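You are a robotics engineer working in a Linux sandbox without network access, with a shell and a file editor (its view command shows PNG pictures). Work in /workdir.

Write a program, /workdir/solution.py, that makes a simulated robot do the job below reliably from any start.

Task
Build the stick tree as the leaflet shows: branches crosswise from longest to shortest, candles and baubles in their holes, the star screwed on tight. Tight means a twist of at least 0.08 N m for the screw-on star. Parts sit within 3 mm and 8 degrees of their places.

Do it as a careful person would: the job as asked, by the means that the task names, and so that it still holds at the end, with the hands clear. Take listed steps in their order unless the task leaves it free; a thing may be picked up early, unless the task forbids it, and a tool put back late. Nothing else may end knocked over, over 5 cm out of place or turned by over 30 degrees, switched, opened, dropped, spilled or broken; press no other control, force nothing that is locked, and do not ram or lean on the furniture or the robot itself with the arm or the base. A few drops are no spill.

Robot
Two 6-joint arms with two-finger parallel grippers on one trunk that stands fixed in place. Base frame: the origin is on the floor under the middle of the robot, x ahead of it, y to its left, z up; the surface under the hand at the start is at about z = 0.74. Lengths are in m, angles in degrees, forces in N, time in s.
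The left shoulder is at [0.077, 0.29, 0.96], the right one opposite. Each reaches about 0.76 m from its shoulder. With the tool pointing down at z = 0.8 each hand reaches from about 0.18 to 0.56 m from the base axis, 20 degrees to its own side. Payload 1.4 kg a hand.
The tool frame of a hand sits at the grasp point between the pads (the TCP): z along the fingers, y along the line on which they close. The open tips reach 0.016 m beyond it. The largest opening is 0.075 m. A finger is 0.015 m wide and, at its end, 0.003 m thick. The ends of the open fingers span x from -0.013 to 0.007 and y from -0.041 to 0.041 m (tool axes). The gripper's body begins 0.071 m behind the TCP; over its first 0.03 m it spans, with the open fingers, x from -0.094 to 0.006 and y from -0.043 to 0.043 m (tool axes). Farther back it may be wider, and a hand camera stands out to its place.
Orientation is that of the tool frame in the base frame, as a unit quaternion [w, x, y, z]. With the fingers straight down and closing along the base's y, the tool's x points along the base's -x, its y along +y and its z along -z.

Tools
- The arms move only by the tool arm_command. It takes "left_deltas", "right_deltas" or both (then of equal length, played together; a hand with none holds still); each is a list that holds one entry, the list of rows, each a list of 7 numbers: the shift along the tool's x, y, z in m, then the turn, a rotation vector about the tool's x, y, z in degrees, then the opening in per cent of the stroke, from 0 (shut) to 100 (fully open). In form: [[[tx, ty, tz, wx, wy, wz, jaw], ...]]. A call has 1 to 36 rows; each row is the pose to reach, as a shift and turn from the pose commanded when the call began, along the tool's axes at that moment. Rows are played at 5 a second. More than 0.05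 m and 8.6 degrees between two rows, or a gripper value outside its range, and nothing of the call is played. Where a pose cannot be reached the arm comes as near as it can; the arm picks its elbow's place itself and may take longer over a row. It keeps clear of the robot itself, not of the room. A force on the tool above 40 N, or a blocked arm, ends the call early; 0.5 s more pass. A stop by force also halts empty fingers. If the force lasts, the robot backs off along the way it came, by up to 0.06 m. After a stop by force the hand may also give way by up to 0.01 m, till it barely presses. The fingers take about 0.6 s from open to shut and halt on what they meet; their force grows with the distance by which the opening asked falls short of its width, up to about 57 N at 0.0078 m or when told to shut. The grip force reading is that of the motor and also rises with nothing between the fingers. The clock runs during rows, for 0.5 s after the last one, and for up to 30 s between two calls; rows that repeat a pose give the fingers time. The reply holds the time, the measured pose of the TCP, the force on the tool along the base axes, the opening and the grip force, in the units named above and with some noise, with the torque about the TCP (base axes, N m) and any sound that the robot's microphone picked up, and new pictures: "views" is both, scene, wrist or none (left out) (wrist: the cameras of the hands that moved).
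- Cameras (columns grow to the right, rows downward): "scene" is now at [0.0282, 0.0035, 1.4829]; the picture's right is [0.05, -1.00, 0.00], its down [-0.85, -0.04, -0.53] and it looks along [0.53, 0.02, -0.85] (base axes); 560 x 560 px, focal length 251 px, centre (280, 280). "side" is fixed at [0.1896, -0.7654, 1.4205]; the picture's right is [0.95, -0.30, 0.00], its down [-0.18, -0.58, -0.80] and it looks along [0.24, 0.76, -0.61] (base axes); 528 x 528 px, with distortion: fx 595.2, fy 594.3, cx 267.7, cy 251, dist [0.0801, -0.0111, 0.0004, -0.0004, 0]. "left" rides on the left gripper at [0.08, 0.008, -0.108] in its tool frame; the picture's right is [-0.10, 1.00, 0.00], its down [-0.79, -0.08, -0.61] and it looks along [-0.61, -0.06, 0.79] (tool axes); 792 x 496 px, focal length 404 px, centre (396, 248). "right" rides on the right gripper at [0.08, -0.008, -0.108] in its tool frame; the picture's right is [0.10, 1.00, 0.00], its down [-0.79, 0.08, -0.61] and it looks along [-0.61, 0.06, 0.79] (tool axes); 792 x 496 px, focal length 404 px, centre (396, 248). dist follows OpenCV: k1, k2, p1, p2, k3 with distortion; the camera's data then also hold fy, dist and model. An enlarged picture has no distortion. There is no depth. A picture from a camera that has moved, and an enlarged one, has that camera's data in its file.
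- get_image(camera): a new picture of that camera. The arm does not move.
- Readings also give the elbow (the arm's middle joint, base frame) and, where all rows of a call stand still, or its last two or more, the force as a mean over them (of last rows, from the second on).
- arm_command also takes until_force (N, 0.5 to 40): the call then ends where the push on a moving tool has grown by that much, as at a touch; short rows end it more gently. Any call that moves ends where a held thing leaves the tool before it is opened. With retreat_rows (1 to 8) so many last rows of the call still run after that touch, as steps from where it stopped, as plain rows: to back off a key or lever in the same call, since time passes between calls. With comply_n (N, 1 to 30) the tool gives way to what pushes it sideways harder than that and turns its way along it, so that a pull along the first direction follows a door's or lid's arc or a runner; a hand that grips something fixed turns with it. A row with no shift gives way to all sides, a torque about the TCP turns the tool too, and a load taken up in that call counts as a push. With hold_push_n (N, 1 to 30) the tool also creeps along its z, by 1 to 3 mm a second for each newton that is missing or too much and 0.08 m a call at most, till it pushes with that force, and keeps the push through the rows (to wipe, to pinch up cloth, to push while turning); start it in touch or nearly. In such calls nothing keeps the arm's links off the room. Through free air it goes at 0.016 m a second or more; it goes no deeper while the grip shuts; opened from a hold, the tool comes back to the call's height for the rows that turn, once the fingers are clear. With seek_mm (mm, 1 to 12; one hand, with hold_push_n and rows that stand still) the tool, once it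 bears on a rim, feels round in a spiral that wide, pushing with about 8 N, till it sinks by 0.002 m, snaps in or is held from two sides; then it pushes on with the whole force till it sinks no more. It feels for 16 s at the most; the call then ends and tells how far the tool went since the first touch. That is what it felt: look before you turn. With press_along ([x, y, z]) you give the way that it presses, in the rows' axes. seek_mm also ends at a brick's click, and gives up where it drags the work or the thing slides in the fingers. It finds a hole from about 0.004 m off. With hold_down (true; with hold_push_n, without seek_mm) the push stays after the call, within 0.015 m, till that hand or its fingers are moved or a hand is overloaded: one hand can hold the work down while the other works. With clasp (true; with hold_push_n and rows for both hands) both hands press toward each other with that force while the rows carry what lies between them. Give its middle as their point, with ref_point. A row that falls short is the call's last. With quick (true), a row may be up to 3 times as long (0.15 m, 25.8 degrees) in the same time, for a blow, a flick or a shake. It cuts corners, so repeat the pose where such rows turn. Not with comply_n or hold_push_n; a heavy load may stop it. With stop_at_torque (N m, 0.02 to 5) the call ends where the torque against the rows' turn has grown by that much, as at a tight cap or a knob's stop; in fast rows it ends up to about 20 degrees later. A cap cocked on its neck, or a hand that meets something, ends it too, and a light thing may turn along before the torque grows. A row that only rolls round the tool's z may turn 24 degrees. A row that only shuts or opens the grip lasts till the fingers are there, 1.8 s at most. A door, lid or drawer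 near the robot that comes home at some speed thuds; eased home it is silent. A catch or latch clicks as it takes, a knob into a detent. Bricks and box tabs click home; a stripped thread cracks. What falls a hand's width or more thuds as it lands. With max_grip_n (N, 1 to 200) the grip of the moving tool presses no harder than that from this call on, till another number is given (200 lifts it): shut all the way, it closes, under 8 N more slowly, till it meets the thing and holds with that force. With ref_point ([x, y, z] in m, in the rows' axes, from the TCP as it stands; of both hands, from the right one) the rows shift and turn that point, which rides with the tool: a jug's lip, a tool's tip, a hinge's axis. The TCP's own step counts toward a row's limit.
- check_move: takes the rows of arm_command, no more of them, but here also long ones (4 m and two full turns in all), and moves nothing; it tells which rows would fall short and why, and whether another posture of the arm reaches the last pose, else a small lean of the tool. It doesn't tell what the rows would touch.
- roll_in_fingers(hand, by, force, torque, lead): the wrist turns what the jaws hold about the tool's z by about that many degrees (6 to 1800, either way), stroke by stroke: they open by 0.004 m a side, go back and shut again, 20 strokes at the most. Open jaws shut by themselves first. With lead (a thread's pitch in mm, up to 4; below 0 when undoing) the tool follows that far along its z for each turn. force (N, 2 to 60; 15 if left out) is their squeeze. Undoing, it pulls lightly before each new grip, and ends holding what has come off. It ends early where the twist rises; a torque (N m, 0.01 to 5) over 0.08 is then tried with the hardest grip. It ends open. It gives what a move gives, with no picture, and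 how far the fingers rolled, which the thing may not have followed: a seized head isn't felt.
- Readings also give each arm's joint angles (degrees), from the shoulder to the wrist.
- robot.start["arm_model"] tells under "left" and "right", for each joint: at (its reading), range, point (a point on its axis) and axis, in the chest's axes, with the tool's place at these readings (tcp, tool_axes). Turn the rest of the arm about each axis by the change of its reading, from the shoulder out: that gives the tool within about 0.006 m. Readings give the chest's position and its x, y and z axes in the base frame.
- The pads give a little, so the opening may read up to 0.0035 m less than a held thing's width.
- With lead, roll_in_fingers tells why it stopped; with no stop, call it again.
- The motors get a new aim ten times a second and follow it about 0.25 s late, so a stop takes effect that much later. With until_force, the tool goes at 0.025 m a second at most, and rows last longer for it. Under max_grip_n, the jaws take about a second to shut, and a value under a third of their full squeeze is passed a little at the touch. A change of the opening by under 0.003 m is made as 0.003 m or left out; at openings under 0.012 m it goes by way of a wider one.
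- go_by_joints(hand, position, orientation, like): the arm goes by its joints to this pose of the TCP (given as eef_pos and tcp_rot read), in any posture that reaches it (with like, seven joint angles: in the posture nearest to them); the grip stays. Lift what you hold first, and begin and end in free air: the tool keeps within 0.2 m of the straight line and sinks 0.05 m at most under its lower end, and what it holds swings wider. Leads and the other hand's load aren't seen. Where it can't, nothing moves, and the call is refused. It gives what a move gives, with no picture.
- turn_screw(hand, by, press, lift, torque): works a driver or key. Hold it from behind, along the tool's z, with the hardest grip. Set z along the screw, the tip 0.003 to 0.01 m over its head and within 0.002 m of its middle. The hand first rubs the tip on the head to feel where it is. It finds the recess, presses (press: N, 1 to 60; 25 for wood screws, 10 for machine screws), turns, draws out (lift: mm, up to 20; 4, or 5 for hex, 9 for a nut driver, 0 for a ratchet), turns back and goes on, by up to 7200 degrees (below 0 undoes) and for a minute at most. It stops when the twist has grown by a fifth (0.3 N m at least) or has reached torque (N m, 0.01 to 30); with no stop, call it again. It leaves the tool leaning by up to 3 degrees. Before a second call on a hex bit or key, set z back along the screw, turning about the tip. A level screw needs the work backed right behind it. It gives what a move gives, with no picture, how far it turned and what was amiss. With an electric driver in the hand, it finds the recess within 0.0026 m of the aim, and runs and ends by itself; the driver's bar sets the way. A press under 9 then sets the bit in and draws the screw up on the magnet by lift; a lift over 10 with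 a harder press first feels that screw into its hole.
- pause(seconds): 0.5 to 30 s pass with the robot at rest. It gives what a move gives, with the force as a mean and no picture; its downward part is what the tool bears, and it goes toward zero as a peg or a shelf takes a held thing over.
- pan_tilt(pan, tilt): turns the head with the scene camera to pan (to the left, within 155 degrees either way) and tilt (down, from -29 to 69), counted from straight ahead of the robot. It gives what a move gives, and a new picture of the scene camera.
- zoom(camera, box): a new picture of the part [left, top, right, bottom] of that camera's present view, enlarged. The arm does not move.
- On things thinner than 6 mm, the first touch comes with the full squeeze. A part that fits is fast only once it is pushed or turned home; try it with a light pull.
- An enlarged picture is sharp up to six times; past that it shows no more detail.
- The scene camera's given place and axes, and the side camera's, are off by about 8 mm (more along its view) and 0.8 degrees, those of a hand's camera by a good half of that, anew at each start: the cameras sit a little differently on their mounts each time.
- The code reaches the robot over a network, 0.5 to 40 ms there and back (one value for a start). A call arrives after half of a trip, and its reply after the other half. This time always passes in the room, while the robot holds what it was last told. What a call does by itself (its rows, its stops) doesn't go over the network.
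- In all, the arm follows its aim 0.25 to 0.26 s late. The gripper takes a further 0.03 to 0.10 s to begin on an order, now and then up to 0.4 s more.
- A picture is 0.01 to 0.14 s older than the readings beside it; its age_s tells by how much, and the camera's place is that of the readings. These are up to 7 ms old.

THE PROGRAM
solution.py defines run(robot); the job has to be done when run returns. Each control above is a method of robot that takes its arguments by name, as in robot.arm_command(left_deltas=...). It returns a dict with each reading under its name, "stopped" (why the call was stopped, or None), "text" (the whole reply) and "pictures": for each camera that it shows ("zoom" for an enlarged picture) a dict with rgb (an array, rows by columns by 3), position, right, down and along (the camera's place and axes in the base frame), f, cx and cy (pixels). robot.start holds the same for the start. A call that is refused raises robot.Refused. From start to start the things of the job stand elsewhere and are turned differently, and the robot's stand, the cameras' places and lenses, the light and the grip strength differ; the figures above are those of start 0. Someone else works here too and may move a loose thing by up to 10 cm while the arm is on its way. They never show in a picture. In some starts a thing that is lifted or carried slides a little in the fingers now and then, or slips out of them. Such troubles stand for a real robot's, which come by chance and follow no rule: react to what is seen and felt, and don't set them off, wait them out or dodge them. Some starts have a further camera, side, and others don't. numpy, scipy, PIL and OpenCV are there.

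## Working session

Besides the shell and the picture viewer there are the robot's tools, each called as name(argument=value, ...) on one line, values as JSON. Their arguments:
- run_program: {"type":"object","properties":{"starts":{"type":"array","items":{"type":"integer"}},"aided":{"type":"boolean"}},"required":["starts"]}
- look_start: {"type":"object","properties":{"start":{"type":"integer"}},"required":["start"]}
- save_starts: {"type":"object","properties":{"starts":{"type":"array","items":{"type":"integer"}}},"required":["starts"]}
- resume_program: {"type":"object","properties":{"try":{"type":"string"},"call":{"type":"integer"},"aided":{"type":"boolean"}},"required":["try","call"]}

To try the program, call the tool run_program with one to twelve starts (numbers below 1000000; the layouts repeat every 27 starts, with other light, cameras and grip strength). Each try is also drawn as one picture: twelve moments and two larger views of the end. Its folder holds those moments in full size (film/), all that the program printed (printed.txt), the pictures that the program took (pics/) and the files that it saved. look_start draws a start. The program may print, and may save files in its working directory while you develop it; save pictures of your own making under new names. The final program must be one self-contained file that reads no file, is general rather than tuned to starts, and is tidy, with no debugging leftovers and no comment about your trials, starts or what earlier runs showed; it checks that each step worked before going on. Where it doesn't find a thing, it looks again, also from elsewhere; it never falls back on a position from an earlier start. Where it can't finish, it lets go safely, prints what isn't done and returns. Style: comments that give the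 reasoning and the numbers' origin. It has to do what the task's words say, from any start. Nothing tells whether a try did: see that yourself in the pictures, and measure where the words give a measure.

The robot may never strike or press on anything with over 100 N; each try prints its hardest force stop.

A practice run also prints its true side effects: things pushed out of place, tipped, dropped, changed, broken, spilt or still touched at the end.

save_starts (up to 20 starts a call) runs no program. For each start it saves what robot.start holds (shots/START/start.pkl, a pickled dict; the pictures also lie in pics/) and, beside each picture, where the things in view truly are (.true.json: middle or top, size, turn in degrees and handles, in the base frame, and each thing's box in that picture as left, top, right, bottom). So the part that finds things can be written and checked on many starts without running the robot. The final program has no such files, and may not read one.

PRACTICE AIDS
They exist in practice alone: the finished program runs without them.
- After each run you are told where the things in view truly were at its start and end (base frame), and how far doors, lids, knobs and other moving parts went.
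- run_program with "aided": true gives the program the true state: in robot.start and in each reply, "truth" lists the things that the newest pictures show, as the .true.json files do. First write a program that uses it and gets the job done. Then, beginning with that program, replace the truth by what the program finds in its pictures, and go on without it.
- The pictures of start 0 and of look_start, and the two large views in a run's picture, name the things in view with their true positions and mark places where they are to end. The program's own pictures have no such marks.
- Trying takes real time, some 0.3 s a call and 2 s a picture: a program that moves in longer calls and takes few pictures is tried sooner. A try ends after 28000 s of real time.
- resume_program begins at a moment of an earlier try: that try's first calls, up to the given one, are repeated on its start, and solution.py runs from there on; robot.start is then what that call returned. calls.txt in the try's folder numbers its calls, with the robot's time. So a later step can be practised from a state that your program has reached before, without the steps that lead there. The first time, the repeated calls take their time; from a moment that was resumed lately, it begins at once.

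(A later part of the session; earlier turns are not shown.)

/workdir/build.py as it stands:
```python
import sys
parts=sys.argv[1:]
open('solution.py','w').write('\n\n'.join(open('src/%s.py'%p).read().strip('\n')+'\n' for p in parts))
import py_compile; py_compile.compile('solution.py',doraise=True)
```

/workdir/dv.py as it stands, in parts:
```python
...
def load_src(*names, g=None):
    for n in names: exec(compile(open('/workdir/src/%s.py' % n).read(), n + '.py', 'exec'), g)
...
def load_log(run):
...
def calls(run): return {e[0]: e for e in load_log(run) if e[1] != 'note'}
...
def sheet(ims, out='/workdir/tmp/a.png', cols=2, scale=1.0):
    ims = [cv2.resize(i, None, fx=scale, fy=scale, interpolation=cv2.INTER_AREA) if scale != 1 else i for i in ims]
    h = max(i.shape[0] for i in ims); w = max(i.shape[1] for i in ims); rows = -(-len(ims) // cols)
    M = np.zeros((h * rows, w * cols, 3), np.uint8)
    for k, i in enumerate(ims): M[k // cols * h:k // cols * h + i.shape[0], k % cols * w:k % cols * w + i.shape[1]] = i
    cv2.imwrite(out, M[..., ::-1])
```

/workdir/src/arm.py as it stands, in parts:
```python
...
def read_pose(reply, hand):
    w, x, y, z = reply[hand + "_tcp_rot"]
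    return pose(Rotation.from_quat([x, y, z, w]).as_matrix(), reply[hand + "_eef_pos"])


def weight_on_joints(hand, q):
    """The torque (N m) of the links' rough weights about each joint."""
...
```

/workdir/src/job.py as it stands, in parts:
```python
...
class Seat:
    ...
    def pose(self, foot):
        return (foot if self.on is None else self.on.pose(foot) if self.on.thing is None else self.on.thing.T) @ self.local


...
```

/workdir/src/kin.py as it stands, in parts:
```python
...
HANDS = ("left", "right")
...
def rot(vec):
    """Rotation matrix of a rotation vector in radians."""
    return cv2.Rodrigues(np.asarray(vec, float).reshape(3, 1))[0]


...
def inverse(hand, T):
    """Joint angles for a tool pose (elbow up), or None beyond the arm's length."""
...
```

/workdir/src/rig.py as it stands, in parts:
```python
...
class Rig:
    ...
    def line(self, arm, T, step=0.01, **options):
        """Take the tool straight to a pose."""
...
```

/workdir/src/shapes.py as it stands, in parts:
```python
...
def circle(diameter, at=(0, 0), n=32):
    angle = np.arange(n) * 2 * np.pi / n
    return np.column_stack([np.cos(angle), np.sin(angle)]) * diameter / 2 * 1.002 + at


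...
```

```bash
cd /workdir && sed -n '/saved awake/,$p' runs/010_start0/dev.txt | cut -c1-170 | sed 's/  */ /g' | grep -v "travel" | tail -62; tail -3 runs/010_start18/dev.txt | cut -c1-200
```

```text
[64] lowered to 0.016 [ 1.1 0. -0.1 -1.8 7.3 -2.8]
[65] lowered to -0.002 [ 0.3 -0.6 1.9 -0.6 -0.3 0.1]
[69] left rod 1.00 [ 0.1 0. -0.2 0.5 1.2 -5.3] rod [ 0.1 0. -0.2 0.5 1.2 -5.3]
[69] saved rod 69
[69] fetch branch 1 left cost 4.5 play 0.004 0.008
[72] pick branch 1 score 0.98 seen 97 moved 0.0012 0.4
[74] pick branch 1 score 0.99 seen 113 moved 0.0008 0.2
[78] at grip [-0.6 -0.5 -0.6] opening 0.036 asked 0.036000000000000004
[80] gripped 0.0273 0.028
[82] lifted 0.86 102 grip off [-0.4 -0.4 1.4 3.1 3.5 3.8]
[85] line up branch 1 score 0.91 [ 0.94 -1.71 -7.74] [0.1 0. 0. ]
[89] line up branch 1 score 0.92 [-0.33 -0.24 -0.62] [ 0.2 -0. -0.3]
[90] lowered to 0.148 [-1.8 -0. -8.8 6.2 20.9 2.3]
[91] lowered to 0.098 [-0.6 -0. 1. -2.2 2.6 2.3]
[92] lowered to 0.048 [-0.9 -0.3 1.7 -2.8 -0. -1.6]
[93] lowered to -0.002 [ 0.6 -0.3 2.2 -3.8 -3.8 -0.6]
[97] left branch 1 0.97 [-0.2 -0.2 -0.3 2.6 0. 29.2] rod [ 0.1 -0.1 0.4 -0.9 -0.3 -41.6]
[97] saved branch1 97
[97] fetch branch 2 right cost 4.6 play 0.004 0.008
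[100] pick branch 2 score 1.00 seen 103 moved 0.0010 0.5
[102] pick branch 2 score 0.99 seen 93 moved 0.0004 0.5
[107] at grip [-0.4 0.4 0.7] opening 0.036 asked 0.036000000000000004
[109] gripped 0.0269 0.028
[111] lifted 0.98 98 grip off [-0.7 0.4 0.7 -5.3 5.8 -3.4]
[115] line up branch 2 score 0.98 [ 0.59 -0.33 -1.3 ] [ 0.6 -1. -0.4]
[116] lowered to 0.128 [ 2.6 0.3 9.5 15.1 -20.6 0.5]
[117] lowered to 0.085 [ 0.1 -1.5 -0.4 -8.1 2.2 -1.2]
[118] lowered to 0.041 [ 1.1 -0.5 0.1 -8.1 3.9 -0.7]
[119] lowered to -0.002 [ 1.2 -0.7 1.7 -3.1 0.2 -1.7]
[123] left branch 2 1.00 [ -0.3 0.1 -0.6 -11. -8.2 0.2] rod [ 0.3 0.3 0.4 13.5 7.2 -42.4]
[123] saved branch2 123
[123] fetch branch 3 left cost 4.0 play 0.008 0.008
[127] pick branch 3 score 1.00 seen 83 moved 0.0018 0.3
[129] pick branch 3 score 0.97 seen 82 moved 0.0014 0.5
[136] at grip [ 2.7 1.2 -0. ] opening 0.0444 asked 0.044
[138] gripped 0.0273 0.028
[140] lifted 0.92 64 grip off [ -0. 2.4 -1.4 -31.2 -4.7 -18.4]
[143] line up branch 3 score 0.99 [-3.92 -2.67 -6.06] [-0.6 -0.3 -0.3]
[148] line up branch 3 score 0.99 [1.27 0.98 1.22] [ 0.5 -0.5 0.6]
[153] line up branch 3 score 0.98 [-2.77 0.77 -3.56] [0.5 0.8 0.1]
[158] line up branch 3 score 0.99 [ 0.91 0.59 -0.13] [ 0.6 -0.1 0.3]
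[159] lowered to 0.108 [-0. 0.5 -4.3 -0.6 9.4 1.9]
[160] lowered to 0.053 [ 1.3 -0.3 1.6 -1.8 2.6 -3.7]
[161] lowered to -0.002 [ 1.9 -0.9 1.9 -2. 2.1 -3.7]
[165] left branch 3 0.98 [ 0.8 0.1 -0.1 -16.5 -7.8 13.6] rod [ -1.7 0.3 0.3 15.8 6.7 -71.2]
[165] saved branch3 165
[165] fetch branch 4 left cost 3.9 play 0.008 0.008
[167] pick branch 4 score 1.00 seen 81 moved 0.0020 0.5
[169] pick branch 4 score 1.00 seen 69 moved 0.0014 0.3
[170] at grip [0.1 0.6 0.3] opening 0.0444 asked 0.044
[172] gripped 0.0269 0.028
[174] lifted 1.00 69 grip off [ 0. -0.4 -1.6 5.3 4.4 -0.3]
[177] line up branch 4 score 1.00 [-1.56 0.65 -1.81] [-0. -0.3 0.2]
[182] line up branch 4 score 1.00 [-0.22 -0.81 -0.19] [-0.2 -0.9 0.1]
[183] lowered to 0.088 [ 1.4 1.5 -6.4 10. 8.9 2.7]
[184] lowered to 0.043 [ 1.1 0. -0.9 5.2 6.1 1.5]
[185] lowered to -0.002 [ 1.8 -0.3 2.2 -3.5 -4.5 0.9]
[189] left branch 4 0.96 [ 2.1 -0.4 -0.1 -6.4 -3.1 -6.4] rod [ -2. 0.5 -0.2 8.6 2.7 -49.4]
[189] saved branch4 189
[189] fetch branch 5 left cost 4.2 play 0.004 0.008
[191] pick branch 5 score 1.00 seen 106 moved 0.0027 0.8
[193] pick branch 5 score 0.99 seen 110 moved 0.0026 0.9
[20] calib left True unsure 0.7 moved (0.0012569148391545289, 0.09640008891947106)
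[21] travel left 9 rows, miss [-0.4 -1.5 -4.3] [-0.09  0.5  -0.05 -0.26 -0.38 -0.38] None
[22] calib left True unsure 0.6 moved (0.0014442750588627427, 0.18041965965968282)
```

View /workdir/runs/010_start0/film.png

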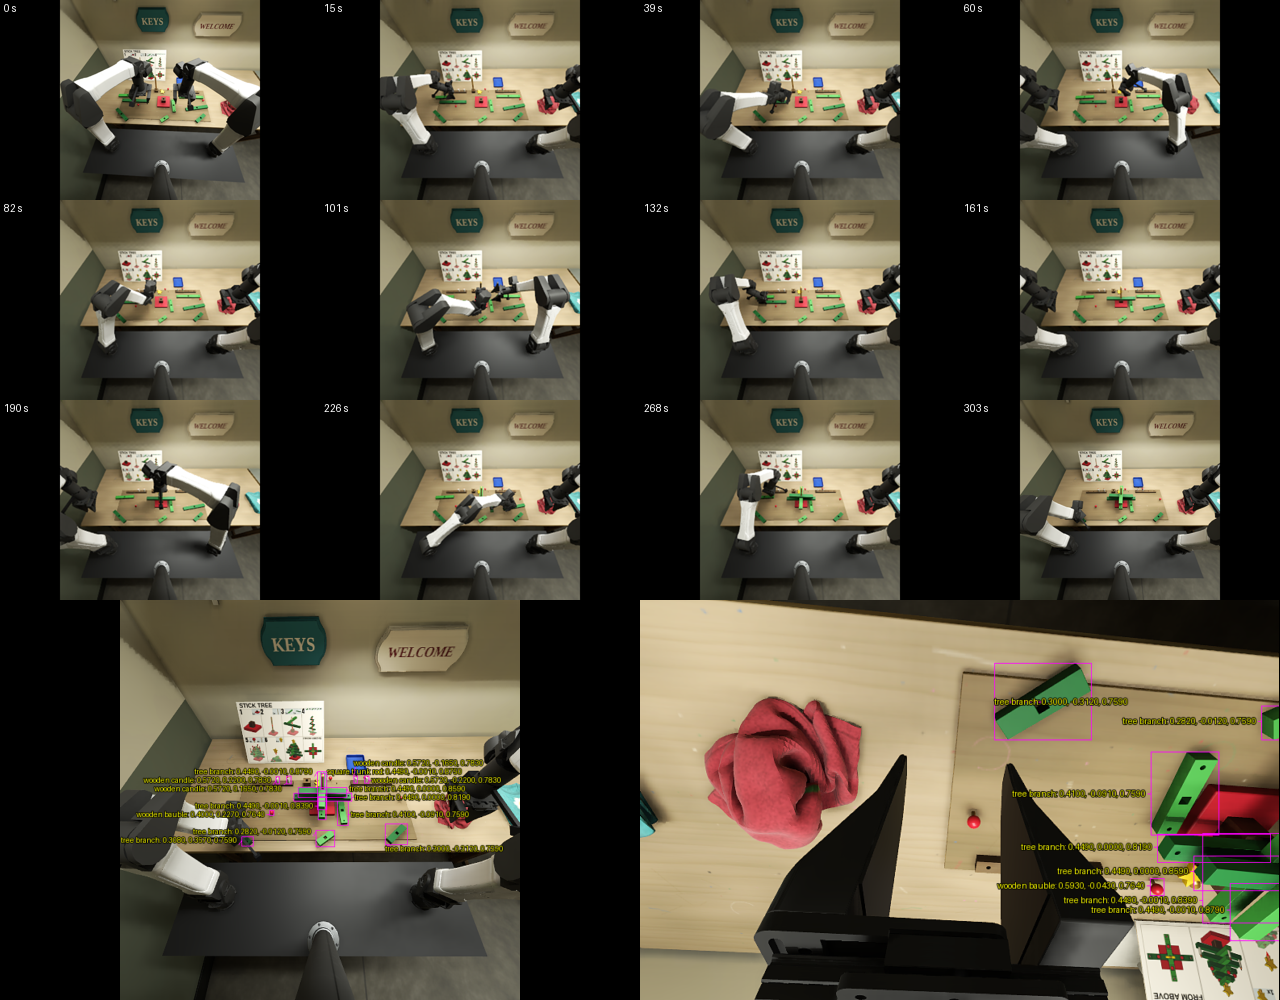

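```bash
cd /workdir && cat > mv.py <<'EOF'
"""moves(run): list of dict(hand, aims (n x 6), before, after, n, reply) rebuilt from a log"""
from dv import *
load_src('head','kin','shapes','fit','parts','body','survey','arm',g=globals())
def moves(run,cmd=None):
    L=load_log(run); st=L[0][3]; cmd=cmd or {}; read={h:inverse(h,read_pose(st,h)) for h in HANDS if h+'_eef_pos' in st}; out=[]
    for n,name,kw,r in L[1:]:
        if name=='go_by_joints':
            w,x,y,z=kw['orientation']; cmd[kw['hand']]=pose(Rotation.from_quat([x,y,z,w]).as_matrix(),kw['position'])
        if name=='arm_command':
            for h in HANDS:
                if h+'_deltas' in kw and h in cmd:
                    rows=np.array(kw[h+'_deltas'][0]); P=[cmd[h]@pose(rot(np.radians(x[3:6])),x[:3]) for x in rows]
                    A=[inverse(h,p) for p in [cmd[h]]+P]; aft=inverse(h,read_pose(r,h))
                    if all(a is not None for a in A) and aft is not None and read.get(h) is not None: out.append(dict(hand=h,aim0=A[0],aims=np.array(A[1:]),before=read[h],after=aft,n=n,r=r,jaw=rows[:,6],run=run))
                    cmd[h]=read_pose(r,h) if r['stopped'] else P[-1]
        for h in HANDS:
            if h+'_eef_pos' in r: read[h]=inverse(h,read_pose(r,h))
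    return out
if __name__=='__main__':
    for m in moves(sys.argv[1]):
        if str(m['n']) in sys.argv[2:]:
            print(m['n'],m['hand'],'before',np.degrees(m['before']).round(2),'aim0-before',np.degrees(m['aim0']-m['before']).round(2)); print(np.degrees(m['aims']-m['before']).round(2)); print('after',np.degrees(m['after']-m['before']).round(2),m['r'][m['hand']+'_ft_force'],m['r']['time_s'],m['r'][m['hand']+'_eef_pos'])
EOF
export OMP_NUM_THREADS=1; python mv.py runs/010_start0 90 116 192 194; python - <<'EOF'
import sys; sys.path.insert(0,'/workdir')
from dv import *
C=calls('runs/010_start18'); print(C[max(C)][3]['text'][:420])
EOF
```

```text
90 left before [-23.73  29.95  28.16 -20.58 -33.95 -61.  ] aim0-before [-0.11 -0.26  0.25 -0.4  -0.66 -0.12]
[[-0.   -1.51 -2.03 -2.22 -0.55 -0.06]
 [-0.   -1.69 -3.31 -3.27 -0.55 -0.06]
 [-0.   -1.85 -4.55 -4.31 -0.55 -1.03]
 [-0.   -1.99 -5.75 -5.34 -0.55 -0.19]
 [-0.   -2.1  -6.91 -6.35 -0.55 -0.19]
 [-0.   -2.19 -8.03 -7.35  0.44 -1.16]
 [-0.46 -1.16 -9.12 -8.33 -0.45 -0.31]
 [-0.46 -1.16 -9.12 -8.33 -0.45 -0.31]
 [-0.09 -1.16 -8.   -7.49 -0.45 -0.31]]
after [-0.2  -0.35 -9.25 -7.6   0.02 -0.13] [0.2, -0.5, -1.1] 145.9 [0.4487, 0.061, 0.974]
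116 right before [ 47.84  25.32  20.28 -26.21 -24.75 -43.03] aim0-before [ 0.02 -0.61  0.24 -0.55 -0.72 -0.38]
[[ -0.13  -1.36  -1.83  -2.13  -0.17   0.01]
 [ -0.13  -1.63  -3.34  -3.48  -1.17  -0.71]
 [ -0.13  -1.88  -4.79  -4.83  -0.31  -0.1 ]
 [ -0.13  -2.09  -6.21  -6.16  -1.31  -0.82]
 [  0.3   -2.28  -7.58  -7.47  -0.46  -0.2 ]
 [ -0.03  -2.44  -8.91  -8.77  -1.45  -0.92]
 [ -0.03  -2.57 -10.21 -10.06  -0.6   -0.31]
 [ -0.03  -2.57 -10.21 -10.06  -0.6   -0.31]
 [ -0.03  -1.39  -9.16  -9.35  -0.6   -0.31]]
after [-0.12 -2.24 -9.23 -9.38 -0.8  -0.12] [-1.2, -1.5, -0.5] 192.5 [0.3896, -0.0037, 0.9804]
192 left before [ -5.76 -10.76 -68.53 -81.04  27.32  50.75] aim0-before [ 0.21  0.28  0.14 -0.04  0.1  -0.26]
[[  0.87   3.3   -1.37  -3.89  -1.01  -1.39]
 [  1.41   5.29  -2.03  -6.87  -1.14  -2.04]
 [  1.95   7.39  -2.64  -9.89  -1.27  -2.69]
 [  2.48   9.6   -3.18 -12.96  -1.41  -3.33]
 [  3.01  11.9   -3.65 -16.05  -1.54  -3.96]
 [  3.01  11.9   -3.65 -16.05  -1.54  -3.96]
 [  2.66  10.49  -2.73 -15.19  -0.64  -3.16]]
after [  2.57  11.5   -2.86 -15.1   -0.86  -2.99] [1.2, 0.5, -2.4] 301.6 [0.2874, 0.3323, 0.7803]
194 left before [ -3.2    0.74 -71.39 -96.14  26.46  47.76] aim0-before [ 0.1  -1.01  0.12 -0.09  0.22 -0.17]
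[[ 1.11  3.54 -1.15 -4.45 -1.09 -1.71]
 [ 1.89  5.75 -1.56 -7.93 -1.45 -2.78]
 [ 1.89  5.75 -1.56 -7.93 -1.45 -2.78]
 [ 1.54  4.34 -0.64 -7.07 -0.56 -1.98]]
after [ 0.93  4.32 -0.32 -4.75 -0.41 -1.4 ] [-0.2, -0.1, 1.3] 302.9 [0.2886, 0.3354, 0.7691]
time_s: 33.0
left_eef_pos: [0.4162, -0.1264, 0.8997]
left_tcp_rot: [0.367, -0.102, 0.923, 0.06]
left_ft_force: [-0.2, 1.3, 1.1]
left_wrist_torque: [-0.06, 0.03, -0.02]
left_gripper_width: 0.075
left_finger_force: 0.1
left_joint angles: [58.5, 70.2, 0.0, 16.9, 78.1, 131.6, 65.4]
left_elbow: [0.2001, 0.071, 1.05]
right_eef_pos: [0.2611, -0.4203, 0.9988]
right_tcp_rot: [-0.002, -0.004, 1.0, -0.002]
right_ft_force: [-1.9
```

```bash
cd /workdir && cat > t21.py <<'EOF'
from mv import *
M=sum([moves(r) for r in sys.argv[1:]],[]); ims=[]
for j in range(6):
    rows=[]
    for m in M:
        A=m['aims'][:,j]
        if len(A)<5 or m['r']['stopped']: continue
        v=(A[-3]-A[-5])/2; 
        if abs(A[-2]-A[-3])>1e-6 or abs(A[-3]-m['before'][j])<np.radians(2.5) or (A[-3]-A[-4])*(A[-4]-A[-5])<=0: continue
        rows.append((np.degrees(v),np.degrees(A[-2]-m['after'][j]),weight_on_joints(m['hand'],m['after'])[j],m['jaw'][0]<1))
    R=np.array(rows); im=np.full((300,330,3),255,np.uint8)
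    for g in np.arange(-2,2.1,0.5): cv2.line(im,(0,int(150-g*70)),(330,int(150-g*70)),(220,220,220) if g else (0,0,0))
    for g in (-4,-2,-1,0,1,2,4): x=int(165+np.sign(g)*np.sqrt(abs(g))*65); cv2.line(im,(x,0),(x,300),(220,220,220))
    for v,l,t,h in R: cv2.circle(im,(int(165+np.sign(v)*np.sqrt(abs(v))*65),int(150-l*70)),3,(255,0,0) if h else (0,0,255),-1)
    cv2.putText(im,'J%d'%(j+1),(5,20),0,0.6,(0,0,0)); ims.append(im)
    F=R[R[:,3]==0]; d=np.sign(F[:,0]); A=np.c_[d,np.ones(len(F)),F[:,2],d*abs(F[:,2]),d*np.minimum(abs(F[:,0]),4)]; k=np.linalg.lstsq(A,F[:,1],rcond=None)[0]; print(j+1,len(F),'dir,const,tau,dir*tau,speed',k.round(3),'res %.2f'%(A@k-F[:,1]).std(),'tau range',F[:,2].min().round(1),F[:,2].max().round(1))
sheet(ims,cols=3)
EOF
export OMP_NUM_THREADS=1; python t21.py runs/008_start0 runs/010_start0 runs/010_start18
```

```text
1 53 dir,const,tau,dir*tau,speed [ 0.529  0.005  0.     0.    -0.038] res 0.18 tau range 0.0 0.0
2 58 dir,const,tau,dir*tau,speed [ 0.849 -0.344  0.033  0.045 -0.112] res 0.25 tau range 2.7 14.0
3 57 dir,const,tau,dir*tau,speed [ 0.965  0.265  0.029 -0.023  0.071] res 0.33 tau range -6.1 -3.4
4 58 dir,const,tau,dir*tau,speed [ 0.633  0.016 -0.02   0.506  0.059] res 0.27 tau range -0.2 1.3
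5 47 dir,const,tau,dir*tau,speed [ 0.65   0.05  -0.836  0.138  0.179] res 0.26 tau range -0.4 0.3
6 60 dir,const,tau,dir*tau,speed [ 0.86  -0.042 20.255 35.574  0.047] res 0.19 tau range -0.0 0.0
```

View /workdir/tmp/a.png

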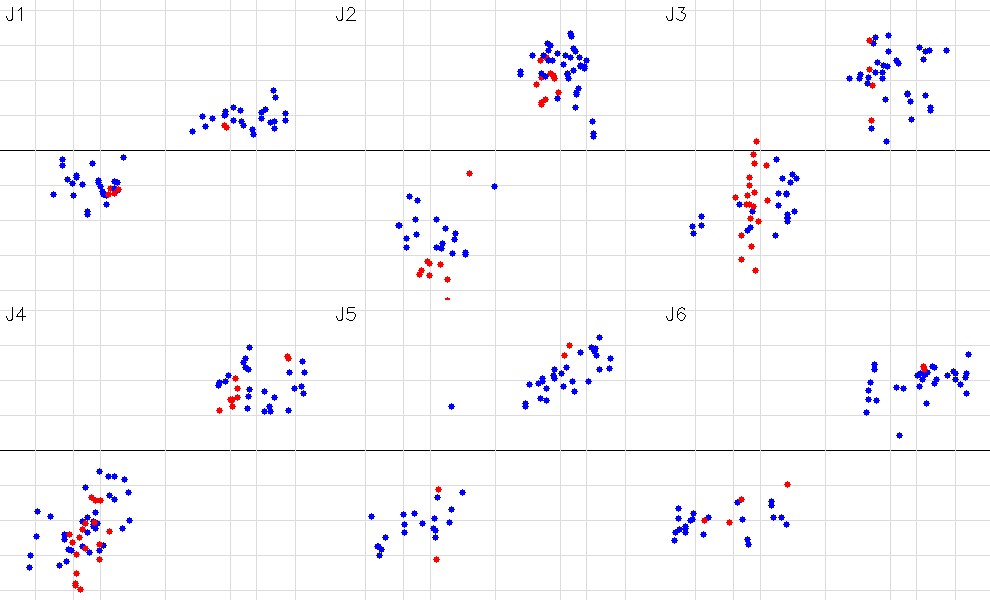

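```bash
cd /workdir && cat b.sh && wc -l src/*.py && ls
```

```text
python build.py head kin shapes fit parts body survey eye arm rig plan scout job devlog "$@"
   133 src/arm.py
   149 src/body.py
    54 src/devlog.py
    14 src/eye.py
   248 src/fit.py
    12 src/head.py
   195 src/job.py
   153 src/kin.py
   132 src/parts.py
   146 src/plan.py
   215 src/rig.py
   104 src/scout.py
   174 src/shapes.py
   189 src/survey.py
    22 src/x1.py
    38 src/x2.py
    65 src/x3.py
     8 src/x4.py
    12 src/x5.py
    27 src/x_base.py
  2090 total
__pycache__
b.sh
build.py
dims.py
dv.py
kin0.py
lay.py
lk.py
mont.py
mv.py
pics
runs
shots
sim.py
solution.py
src
start0
t1.py
t10.py
t11.py
t12.py
t13.py
t14.py
t15.py
t16.py
t17.py
t18.py
t19.py
t2.py
t20.py
t21.py
t3.py
t4.py
t5.py
t6.py
t7.py
t8.py
t9.py
t_kin.py
tm.py
tmp
```

```bash
cd /workdir && cat src/head.py src/kin.py src/arm.py
```

```text
import itertools
import math
from collections import Counter
from functools import cached_property, lru_cache

import cv2
import numpy as np
from scipy import ndimage, optimize
from scipy.spatial import ConvexHull
from scipy.spatial.distance import cdist
from scipy.spatial.transform import Rotation

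# ---------------------------------------------------------------- poses

UP = np.array([0.0, 0.0, 1.0])
HANDS = ("left", "right")
SIDE = {"left": 1.0, "right": -1.0}
OTHER = {"left": "right", "right": "left"}


def unit(v):
    v = np.asarray(v, float)
    return v / np.linalg.norm(v)


def cross(a, b):
    """np.cross without its overhead."""
    a, b = np.asarray(a), np.asarray(b)
    return a[..., [1, 2, 0]] * b[..., [2, 0, 1]] - a[..., [2, 0, 1]] * b[..., [1, 2, 0]]


def rot(vec):
    """Rotation matrix of a rotation vector in radians."""
    return cv2.Rodrigues(np.asarray(vec, float).reshape(3, 1))[0]


def rotvec(R):
    return Rotation.from_matrix(R).as_rotvec()


def rot_z(deg):
    return rot([0, 0, np.radians(deg)])


def pose(R=None, p=(0, 0, 0)):
    T = np.eye(4)
    if R is not None:
        T[:3, :3] = R
    T[:3, 3] = p
    return T


def inv(T):
    return pose(T[:3, :3].T, -T[:3, :3].T @ T[:3, 3])


def apply(T, pts):
    return np.asarray(pts, float) @ T[:3, :3].T + T[:3, 3]


def shifted(T, d):
    return pose(T[:3, :3], T[:3, 3] + np.asarray(d, float))


def turned(T, vec, about):
    """T turned by a rotation vector (base axes, radians) about a point."""
    R = rot(vec)
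    return pose(R @ T[:3, :3], about + R @ (T[:3, 3] - about))


def gap(A, B):
    """Distance (m) and angle (degrees) between two poses."""
    return (float(np.linalg.norm(A[:3, 3] - B[:3, 3])),
            float(np.degrees(np.linalg.norm(rotvec(A[:3, :3].T @ B[:3, :3])))))


def difference(A, B):
    """The shift and turn (base axes) that take pose B to pose A."""
    return np.concatenate([A[:3, 3] - B[:3, 3], rotvec(A[:3, :3] @ B[:3, :3].T)])


def blend(A, B, s):
    return pose(A[:3, :3] @ rot(s * rotvec(A[:3, :3].T @ B[:3, :3])), A[:3, 3] + s * (B[:3, 3] - A[:3, 3]))


def wrap(deg, period=360.0):
    return (deg + period / 2) % period - period / 2


def heading(v):
    return float(np.degrees(np.arctan2(v[1], v[0])))


def tool_axes(azimuth, pitch):
    """Fingers that close level and lean by `pitch` from straight down toward `azimuth`."""
    c, s = np.cos(np.radians(pitch)), np.sin(np.radians(pitch))
    return rot_z(azimuth) @ np.array([[-c, 0, s], [0, 1, 0], [-s, 0, -c]])


# ---------------------------------------------------------------- the arms' geometry
# Link sizes from robot.start["arm_model"]. Joint angles are in radians and, for both arms alike,
# zero with the upper arm upright, the forearm level and the fingers straight down.

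SHOULDER_X, SHOULDER_Y, SHOULDER_Z, SHOULDER_OUT = 0.06, 0.30, 0.96, 0.02
UPPER_ARM, FOREARM, WRIST = 0.264, (0.245, 0.060), 0.074
TCP_ASIDE, TCP_AHEAD = 0.044, 0.1663
JOINT_LOW = np.radians([-148, -88, -85, -178, -88, -118])
JOINT_HIGH = np.radians([148, 118, 88, -2, 88, 118])
FOREARM_LENGTH = float(np.hypot(*FOREARM))
FOREARM_RISE = float(np.arctan2(FOREARM[1], FOREARM[0]))


def chain(hand, q):
    """The tool's pose, and a point on and the direction of each joint's axis."""
    points, axes = np.empty((6, 3)), np.empty((6, 3))
    p, R = np.array([SHOULDER_X, SIDE[hand] * SHOULDER_Y, SHOULDER_Z]), np.eye(3)
    links = (((0, 0, 0), (0, 0, 1)), ((SHOULDER_OUT, 0, 0), (0, 1, 0)), ((0, 0, UPPER_ARM), (0, -1, 0)),
             ((FOREARM[0], 0, FOREARM[1]), (0, 1, 0)), ((0, 0, -WRIST), (1, 0, 0)), ((0, 0, 0), (0, 0, 1)))
    for i, (step, axis) in enumerate(links):
        p = p + R @ step
        points[i], axes[i] = p, R @ axis
        R = R @ rot(np.multiply(axis, q[i]))
    T = pose(R @ np.diag([-1.0, 1.0, -1.0]), p + R @ (-TCP_ASIDE, 0, -TCP_AHEAD))
    return T, points, axes


def forward(hand, q):
    return chain(hand, q)[0]


def inverse(hand, T):
    """Joint angles for a tool pose (elbow up), or None beyond the arm's length."""
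    x, z = T[:3, 0], T[:3, 2]
    w = T[:3, 3] - TCP_ASIDE * x - TCP_AHEAD * z - (SHOULDER_X, SIDE[hand] * SHOULDER_Y, SHOULDER_Z)
    q1 = math.atan2(w[1], w[0])
    c, s = math.cos(q1), math.sin(q1)
    z_out, z_side = c * z[0] + s * z[1], -s * z[0] + c * z[1]
    q5 = math.asin(max(-1.0, min(1.0, z_side)))
    lean = math.atan2(-z_out, -z[2])
    r = math.hypot(w[0], w[1]) - SHOULDER_OUT + WRIST * math.sin(lean)
    h = w[2] + WRIST * math.cos(lean)
    d = math.hypot(r, h)
    if not 0.06 < d < UPPER_ARM + FOREARM_LENGTH:
        return None
    at_shoulder = math.acos((UPPER_ARM ** 2 + d * d - FOREARM_LENGTH ** 2) / (2 * UPPER_ARM * d))
    at_elbow = math.acos((UPPER_ARM ** 2 + FOREARM_LENGTH ** 2 - d * d) / (2 * UPPER_ARM * FOREARM_LENGTH))
    q2 = math.atan2(r, h) - at_shoulder
    q3 = at_elbow - math.pi / 2 - FOREARM_RISE
    ahead = np.array([c * math.cos(lean), s * math.cos(lean), -math.sin(lean)])
    q6 = math.atan2(x @ cross(z, ahead), -(x @ ahead))
    return np.array([q1, q2, q3, lean - q2 + q3, q5, q6])


def room_in_joints(q):
    """Degrees left to the nearest joint limit, a straight elbow included; below 0 out of reach."""
    if q is None:
        return -90.0
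    straight = math.pi / 2 - FOREARM_RISE - q[2]
    return math.degrees(min((q - JOINT_LOW).min(), (JOINT_HIGH - q).min(), straight))


def jacobian(hand, q):
    """Shift (rows 0-2) and turn (rows 3-5) of the tool in base axes for each joint."""
    T, points, axes = chain(hand, q)
    return np.vstack([cross(axes, T[:3, 3] - points).T, axes.T])
# ---------------------------------------------------------------- where an arm truly is

# The readings miss the true hand by degrees. Pictures of known things show that this model leaves about
# 0.4 mm: its terms, with the mean and spread that they have before the first picture.
OFFSET, SAG, LASH, BASE, MOUNT = (slice(6 * i, 6 * i + 6) for i in range(5))
MODEL_MEAN = np.concatenate([
    np.radians([0, 0.25, -0.1, 0, 0, 0]),                      # zero of each joint
    np.radians([0, 0.04, 0.02, 0.62, 1.0, 0.3]),               # its give for each N m of weight
    np.radians([-0.17, -0.06, -0.02, -0.04, -0.07, -0.06]),    # half its backlash
    np.zeros(3), np.radians([0, -0.9, 0]),                     # the shoulder's place and tilt
    [0.0001, -0.0005, -0.0003], np.zeros(3)])                  # the camera on the hand, beyond its fit to the fingers
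MODEL_SPREAD = np.concatenate([
    np.radians([1.0, 0.6, 0.7, 2.2, 2.0, 2.5]), np.radians([0.001, 0.03, 0.06, 0.2, 0.5, 0.3]),
    np.radians([0.02, 0.02, 0.02, 0.02, 0.03, 0.02]), [0.011, 0.008, 0.003], np.radians([0.2, 0.4, 0.01]),
    [0.0003] * 3, np.radians([0.1] * 3)])
UNMODELLED = np.radians([0.035, 0.02, 0.02, 0.04, 0.05, 0.05])
# How far the command has to lead each joint to keep it moving against its friction, down and up.
DRAG = np.radians([[-0.2, -1.0, -0.75, -0.65, -0.6, -0.55], [0.2, 0.85, 1.3, 0.65, 0.6, 0.55]])
STIFFNESS = np.array([80, 80, 80, 10, 10, 10])  # N m for each radian that a joint lies behind its command
DENSITY = 550  # of wood, for the weight of what is held


def read_pose(reply, hand):
    w, x, y, z = reply[hand + "_tcp_rot"]
    return pose(Rotation.from_quat([x, y, z, w]).as_matrix(), reply[hand + "_eef_pos"])


def weight_on_joints(hand, q):
    """The torque (N m) of the links' rough weights about each joint."""
    T, points, axes = chain(hand, q)
    torque = np.zeros(6)
    for mass, centre, joints in ((1.0, (points[1] + points[2]) / 2, 2), (1.6, 0.45 * points[2] + 0.55 * points[3], 3),
                                 (0.5, points[4], 4), (0.8, apply(T, (-0.04, 0, -0.11)), 6)):
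        lever = centre - points[:joints]
        torque[:joints] += 9.81 * mass * (lever[:, 0] * axes[:joints, 1] - lever[:, 1] * axes[:joints, 0])
    return torque


def spread_at(point):
    """Turns a shift and a turn about the origin into the shift at `point` and that turn."""
    M = np.eye(6)
    M[:3, 3:] = cross(np.eye(3), point).T
    return M


class Arm:
    """One arm: its motors' angles, and the model that tells from them where the hand truly is."""

    def __init__(self, hand, start):
        self.hand = hand
        self.read = inverse(hand, read_pose(start, hand))
        self.aim = self.read.copy()
        self.lash = np.zeros(6)  # -1 to 1: the side of its backlash at which each joint lies
        self.drag = DRAG.copy()
        self.opening = self.jaw = FULL_OPENING  # as measured and as commanded
        self.camera_mount = self.told_mount = inv(read_pose(start, hand)) @ told_pose(start["pictures"][hand])
        self.model, self.doubt = MODEL_MEAN.copy(), np.diag(MODEL_SPREAD ** 2)
        self.shoulder = np.array([SHOULDER_X, SIDE[hand] * SHOULDER_Y, SHOULDER_Z])
        self.held = self.grip = self.grip_doubt = None  # a part in the fingers, and its pose in the tool's frame
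        self.adopt()

    def adopt(self):
        base, mount = self.model[BASE], self.model[MOUNT]
        self.base = shifted(turned(np.eye(4), base[3:], self.shoulder), base[:3])
        self.from_base = inv(self.base)
        self.mount = self.camera_mount @ pose(rot(mount[3:]), mount[:3])

    def error(self, q, lash=0.0):
        return self.model[OFFSET] + self.model[SAG] * weight_on_joints(self.hand, q) + self.model[LASH] * lash

    @property
    def q(self):
        """The true joint angles; all plans are made in these."""
        return self.read + self.error(self.read, self.lash)

    def motors(self, q):
        return q - self.error(q - self.model[OFFSET])

    def lead(self, going, q=None):
        """How far the command has to lead each joint to move it down (-1) or up (1), or to let it rest (0)."""
        lead = self.drag.mean(0) + going * np.ptp(self.drag, axis=0) / 2
        if self.held:
            T, points, axes = chain(self.hand, self.q if q is None else q)
            centre = apply(T @ self.grip, self.held.shape.bounds[0])
            lead = lead + 9.81 * DENSITY * self.held.shape.volume * cross(axes, centre - points)[:, 2] / STIFFNESS
        return lead

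    def tool(self, q=None):
        return self.base @ forward(self.hand, self.q if q is None else q)

    def solve(self, T):
        return inverse(self.hand, self.from_base @ T)

    def room(self, q):
        return -90.0 if q is None else room_in_joints(q - self.model[OFFSET])

    def carried(self, opening=None, held=True):
        """The beads of the hand, and of what it holds, in the tool's frame."""
        beads = hand_beads(self.hand, self.opening if opening is None else opening)
        return np.vstack([beads, moved_beads(self.grip, self.held.shape.beads)]) if held and self.held else beads

    def beads(self, q=None, carried=None):
        return moved_beads(self.base, arm_beads(self.hand, self.q if q is None else q,
                                                self.carried() if carried is None else carried))

    def moved(self, path, read):
        """Follow the backlash along the way that the motors went."""
        for a, b in zip([self.read] + path, path + [read]):
            self.lash = np.clip(self.lash - (b - a) / np.minimum(self.model[LASH], -2e-4), -1, 1)
        self.read = read

    def camera_terms(self):
        """The camera's pose, its change with the model's terms, and the spread that the model leaves."""
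        q = self.q
        tool = self.tool(q)
        T = tool @ self.mount
        joints = spread_at(T[:3, 3] - tool[:3, 3]) @ jacobian(self.hand, q)
        H = np.hstack([joints, joints * weight_on_joints(self.hand, self.read), joints * self.lash,
                       spread_at(T[:3, 3] - self.shoulder), np.kron(np.eye(2), T[:3, :3])])
        return T, H, joints * UNMODELLED ** 2 @ joints.T + np.diag([1e-4 ** 2] * 3 + [2e-4 ** 2] * 3)

    def camera(self):
        T, H, rest = self.camera_terms()
        return Thing(None, T, H @ self.doubt @ H.T + rest, self.hand)

    def learn(self, camera):
        """A Kalman step from a fitted camera. The fit began with this model's doubt, which is taken out again."""
        T, H, rest = self.camera_terms()
        before = H @ self.doubt @ H.T + rest
        gain = self.doubt @ H.T @ np.linalg.inv(before)
        self.model = self.model + gain @ difference(camera.T, T)
        self.doubt = self.doubt - gain @ (before - camera.covariance) @ gain.T
        self.adopt()
```

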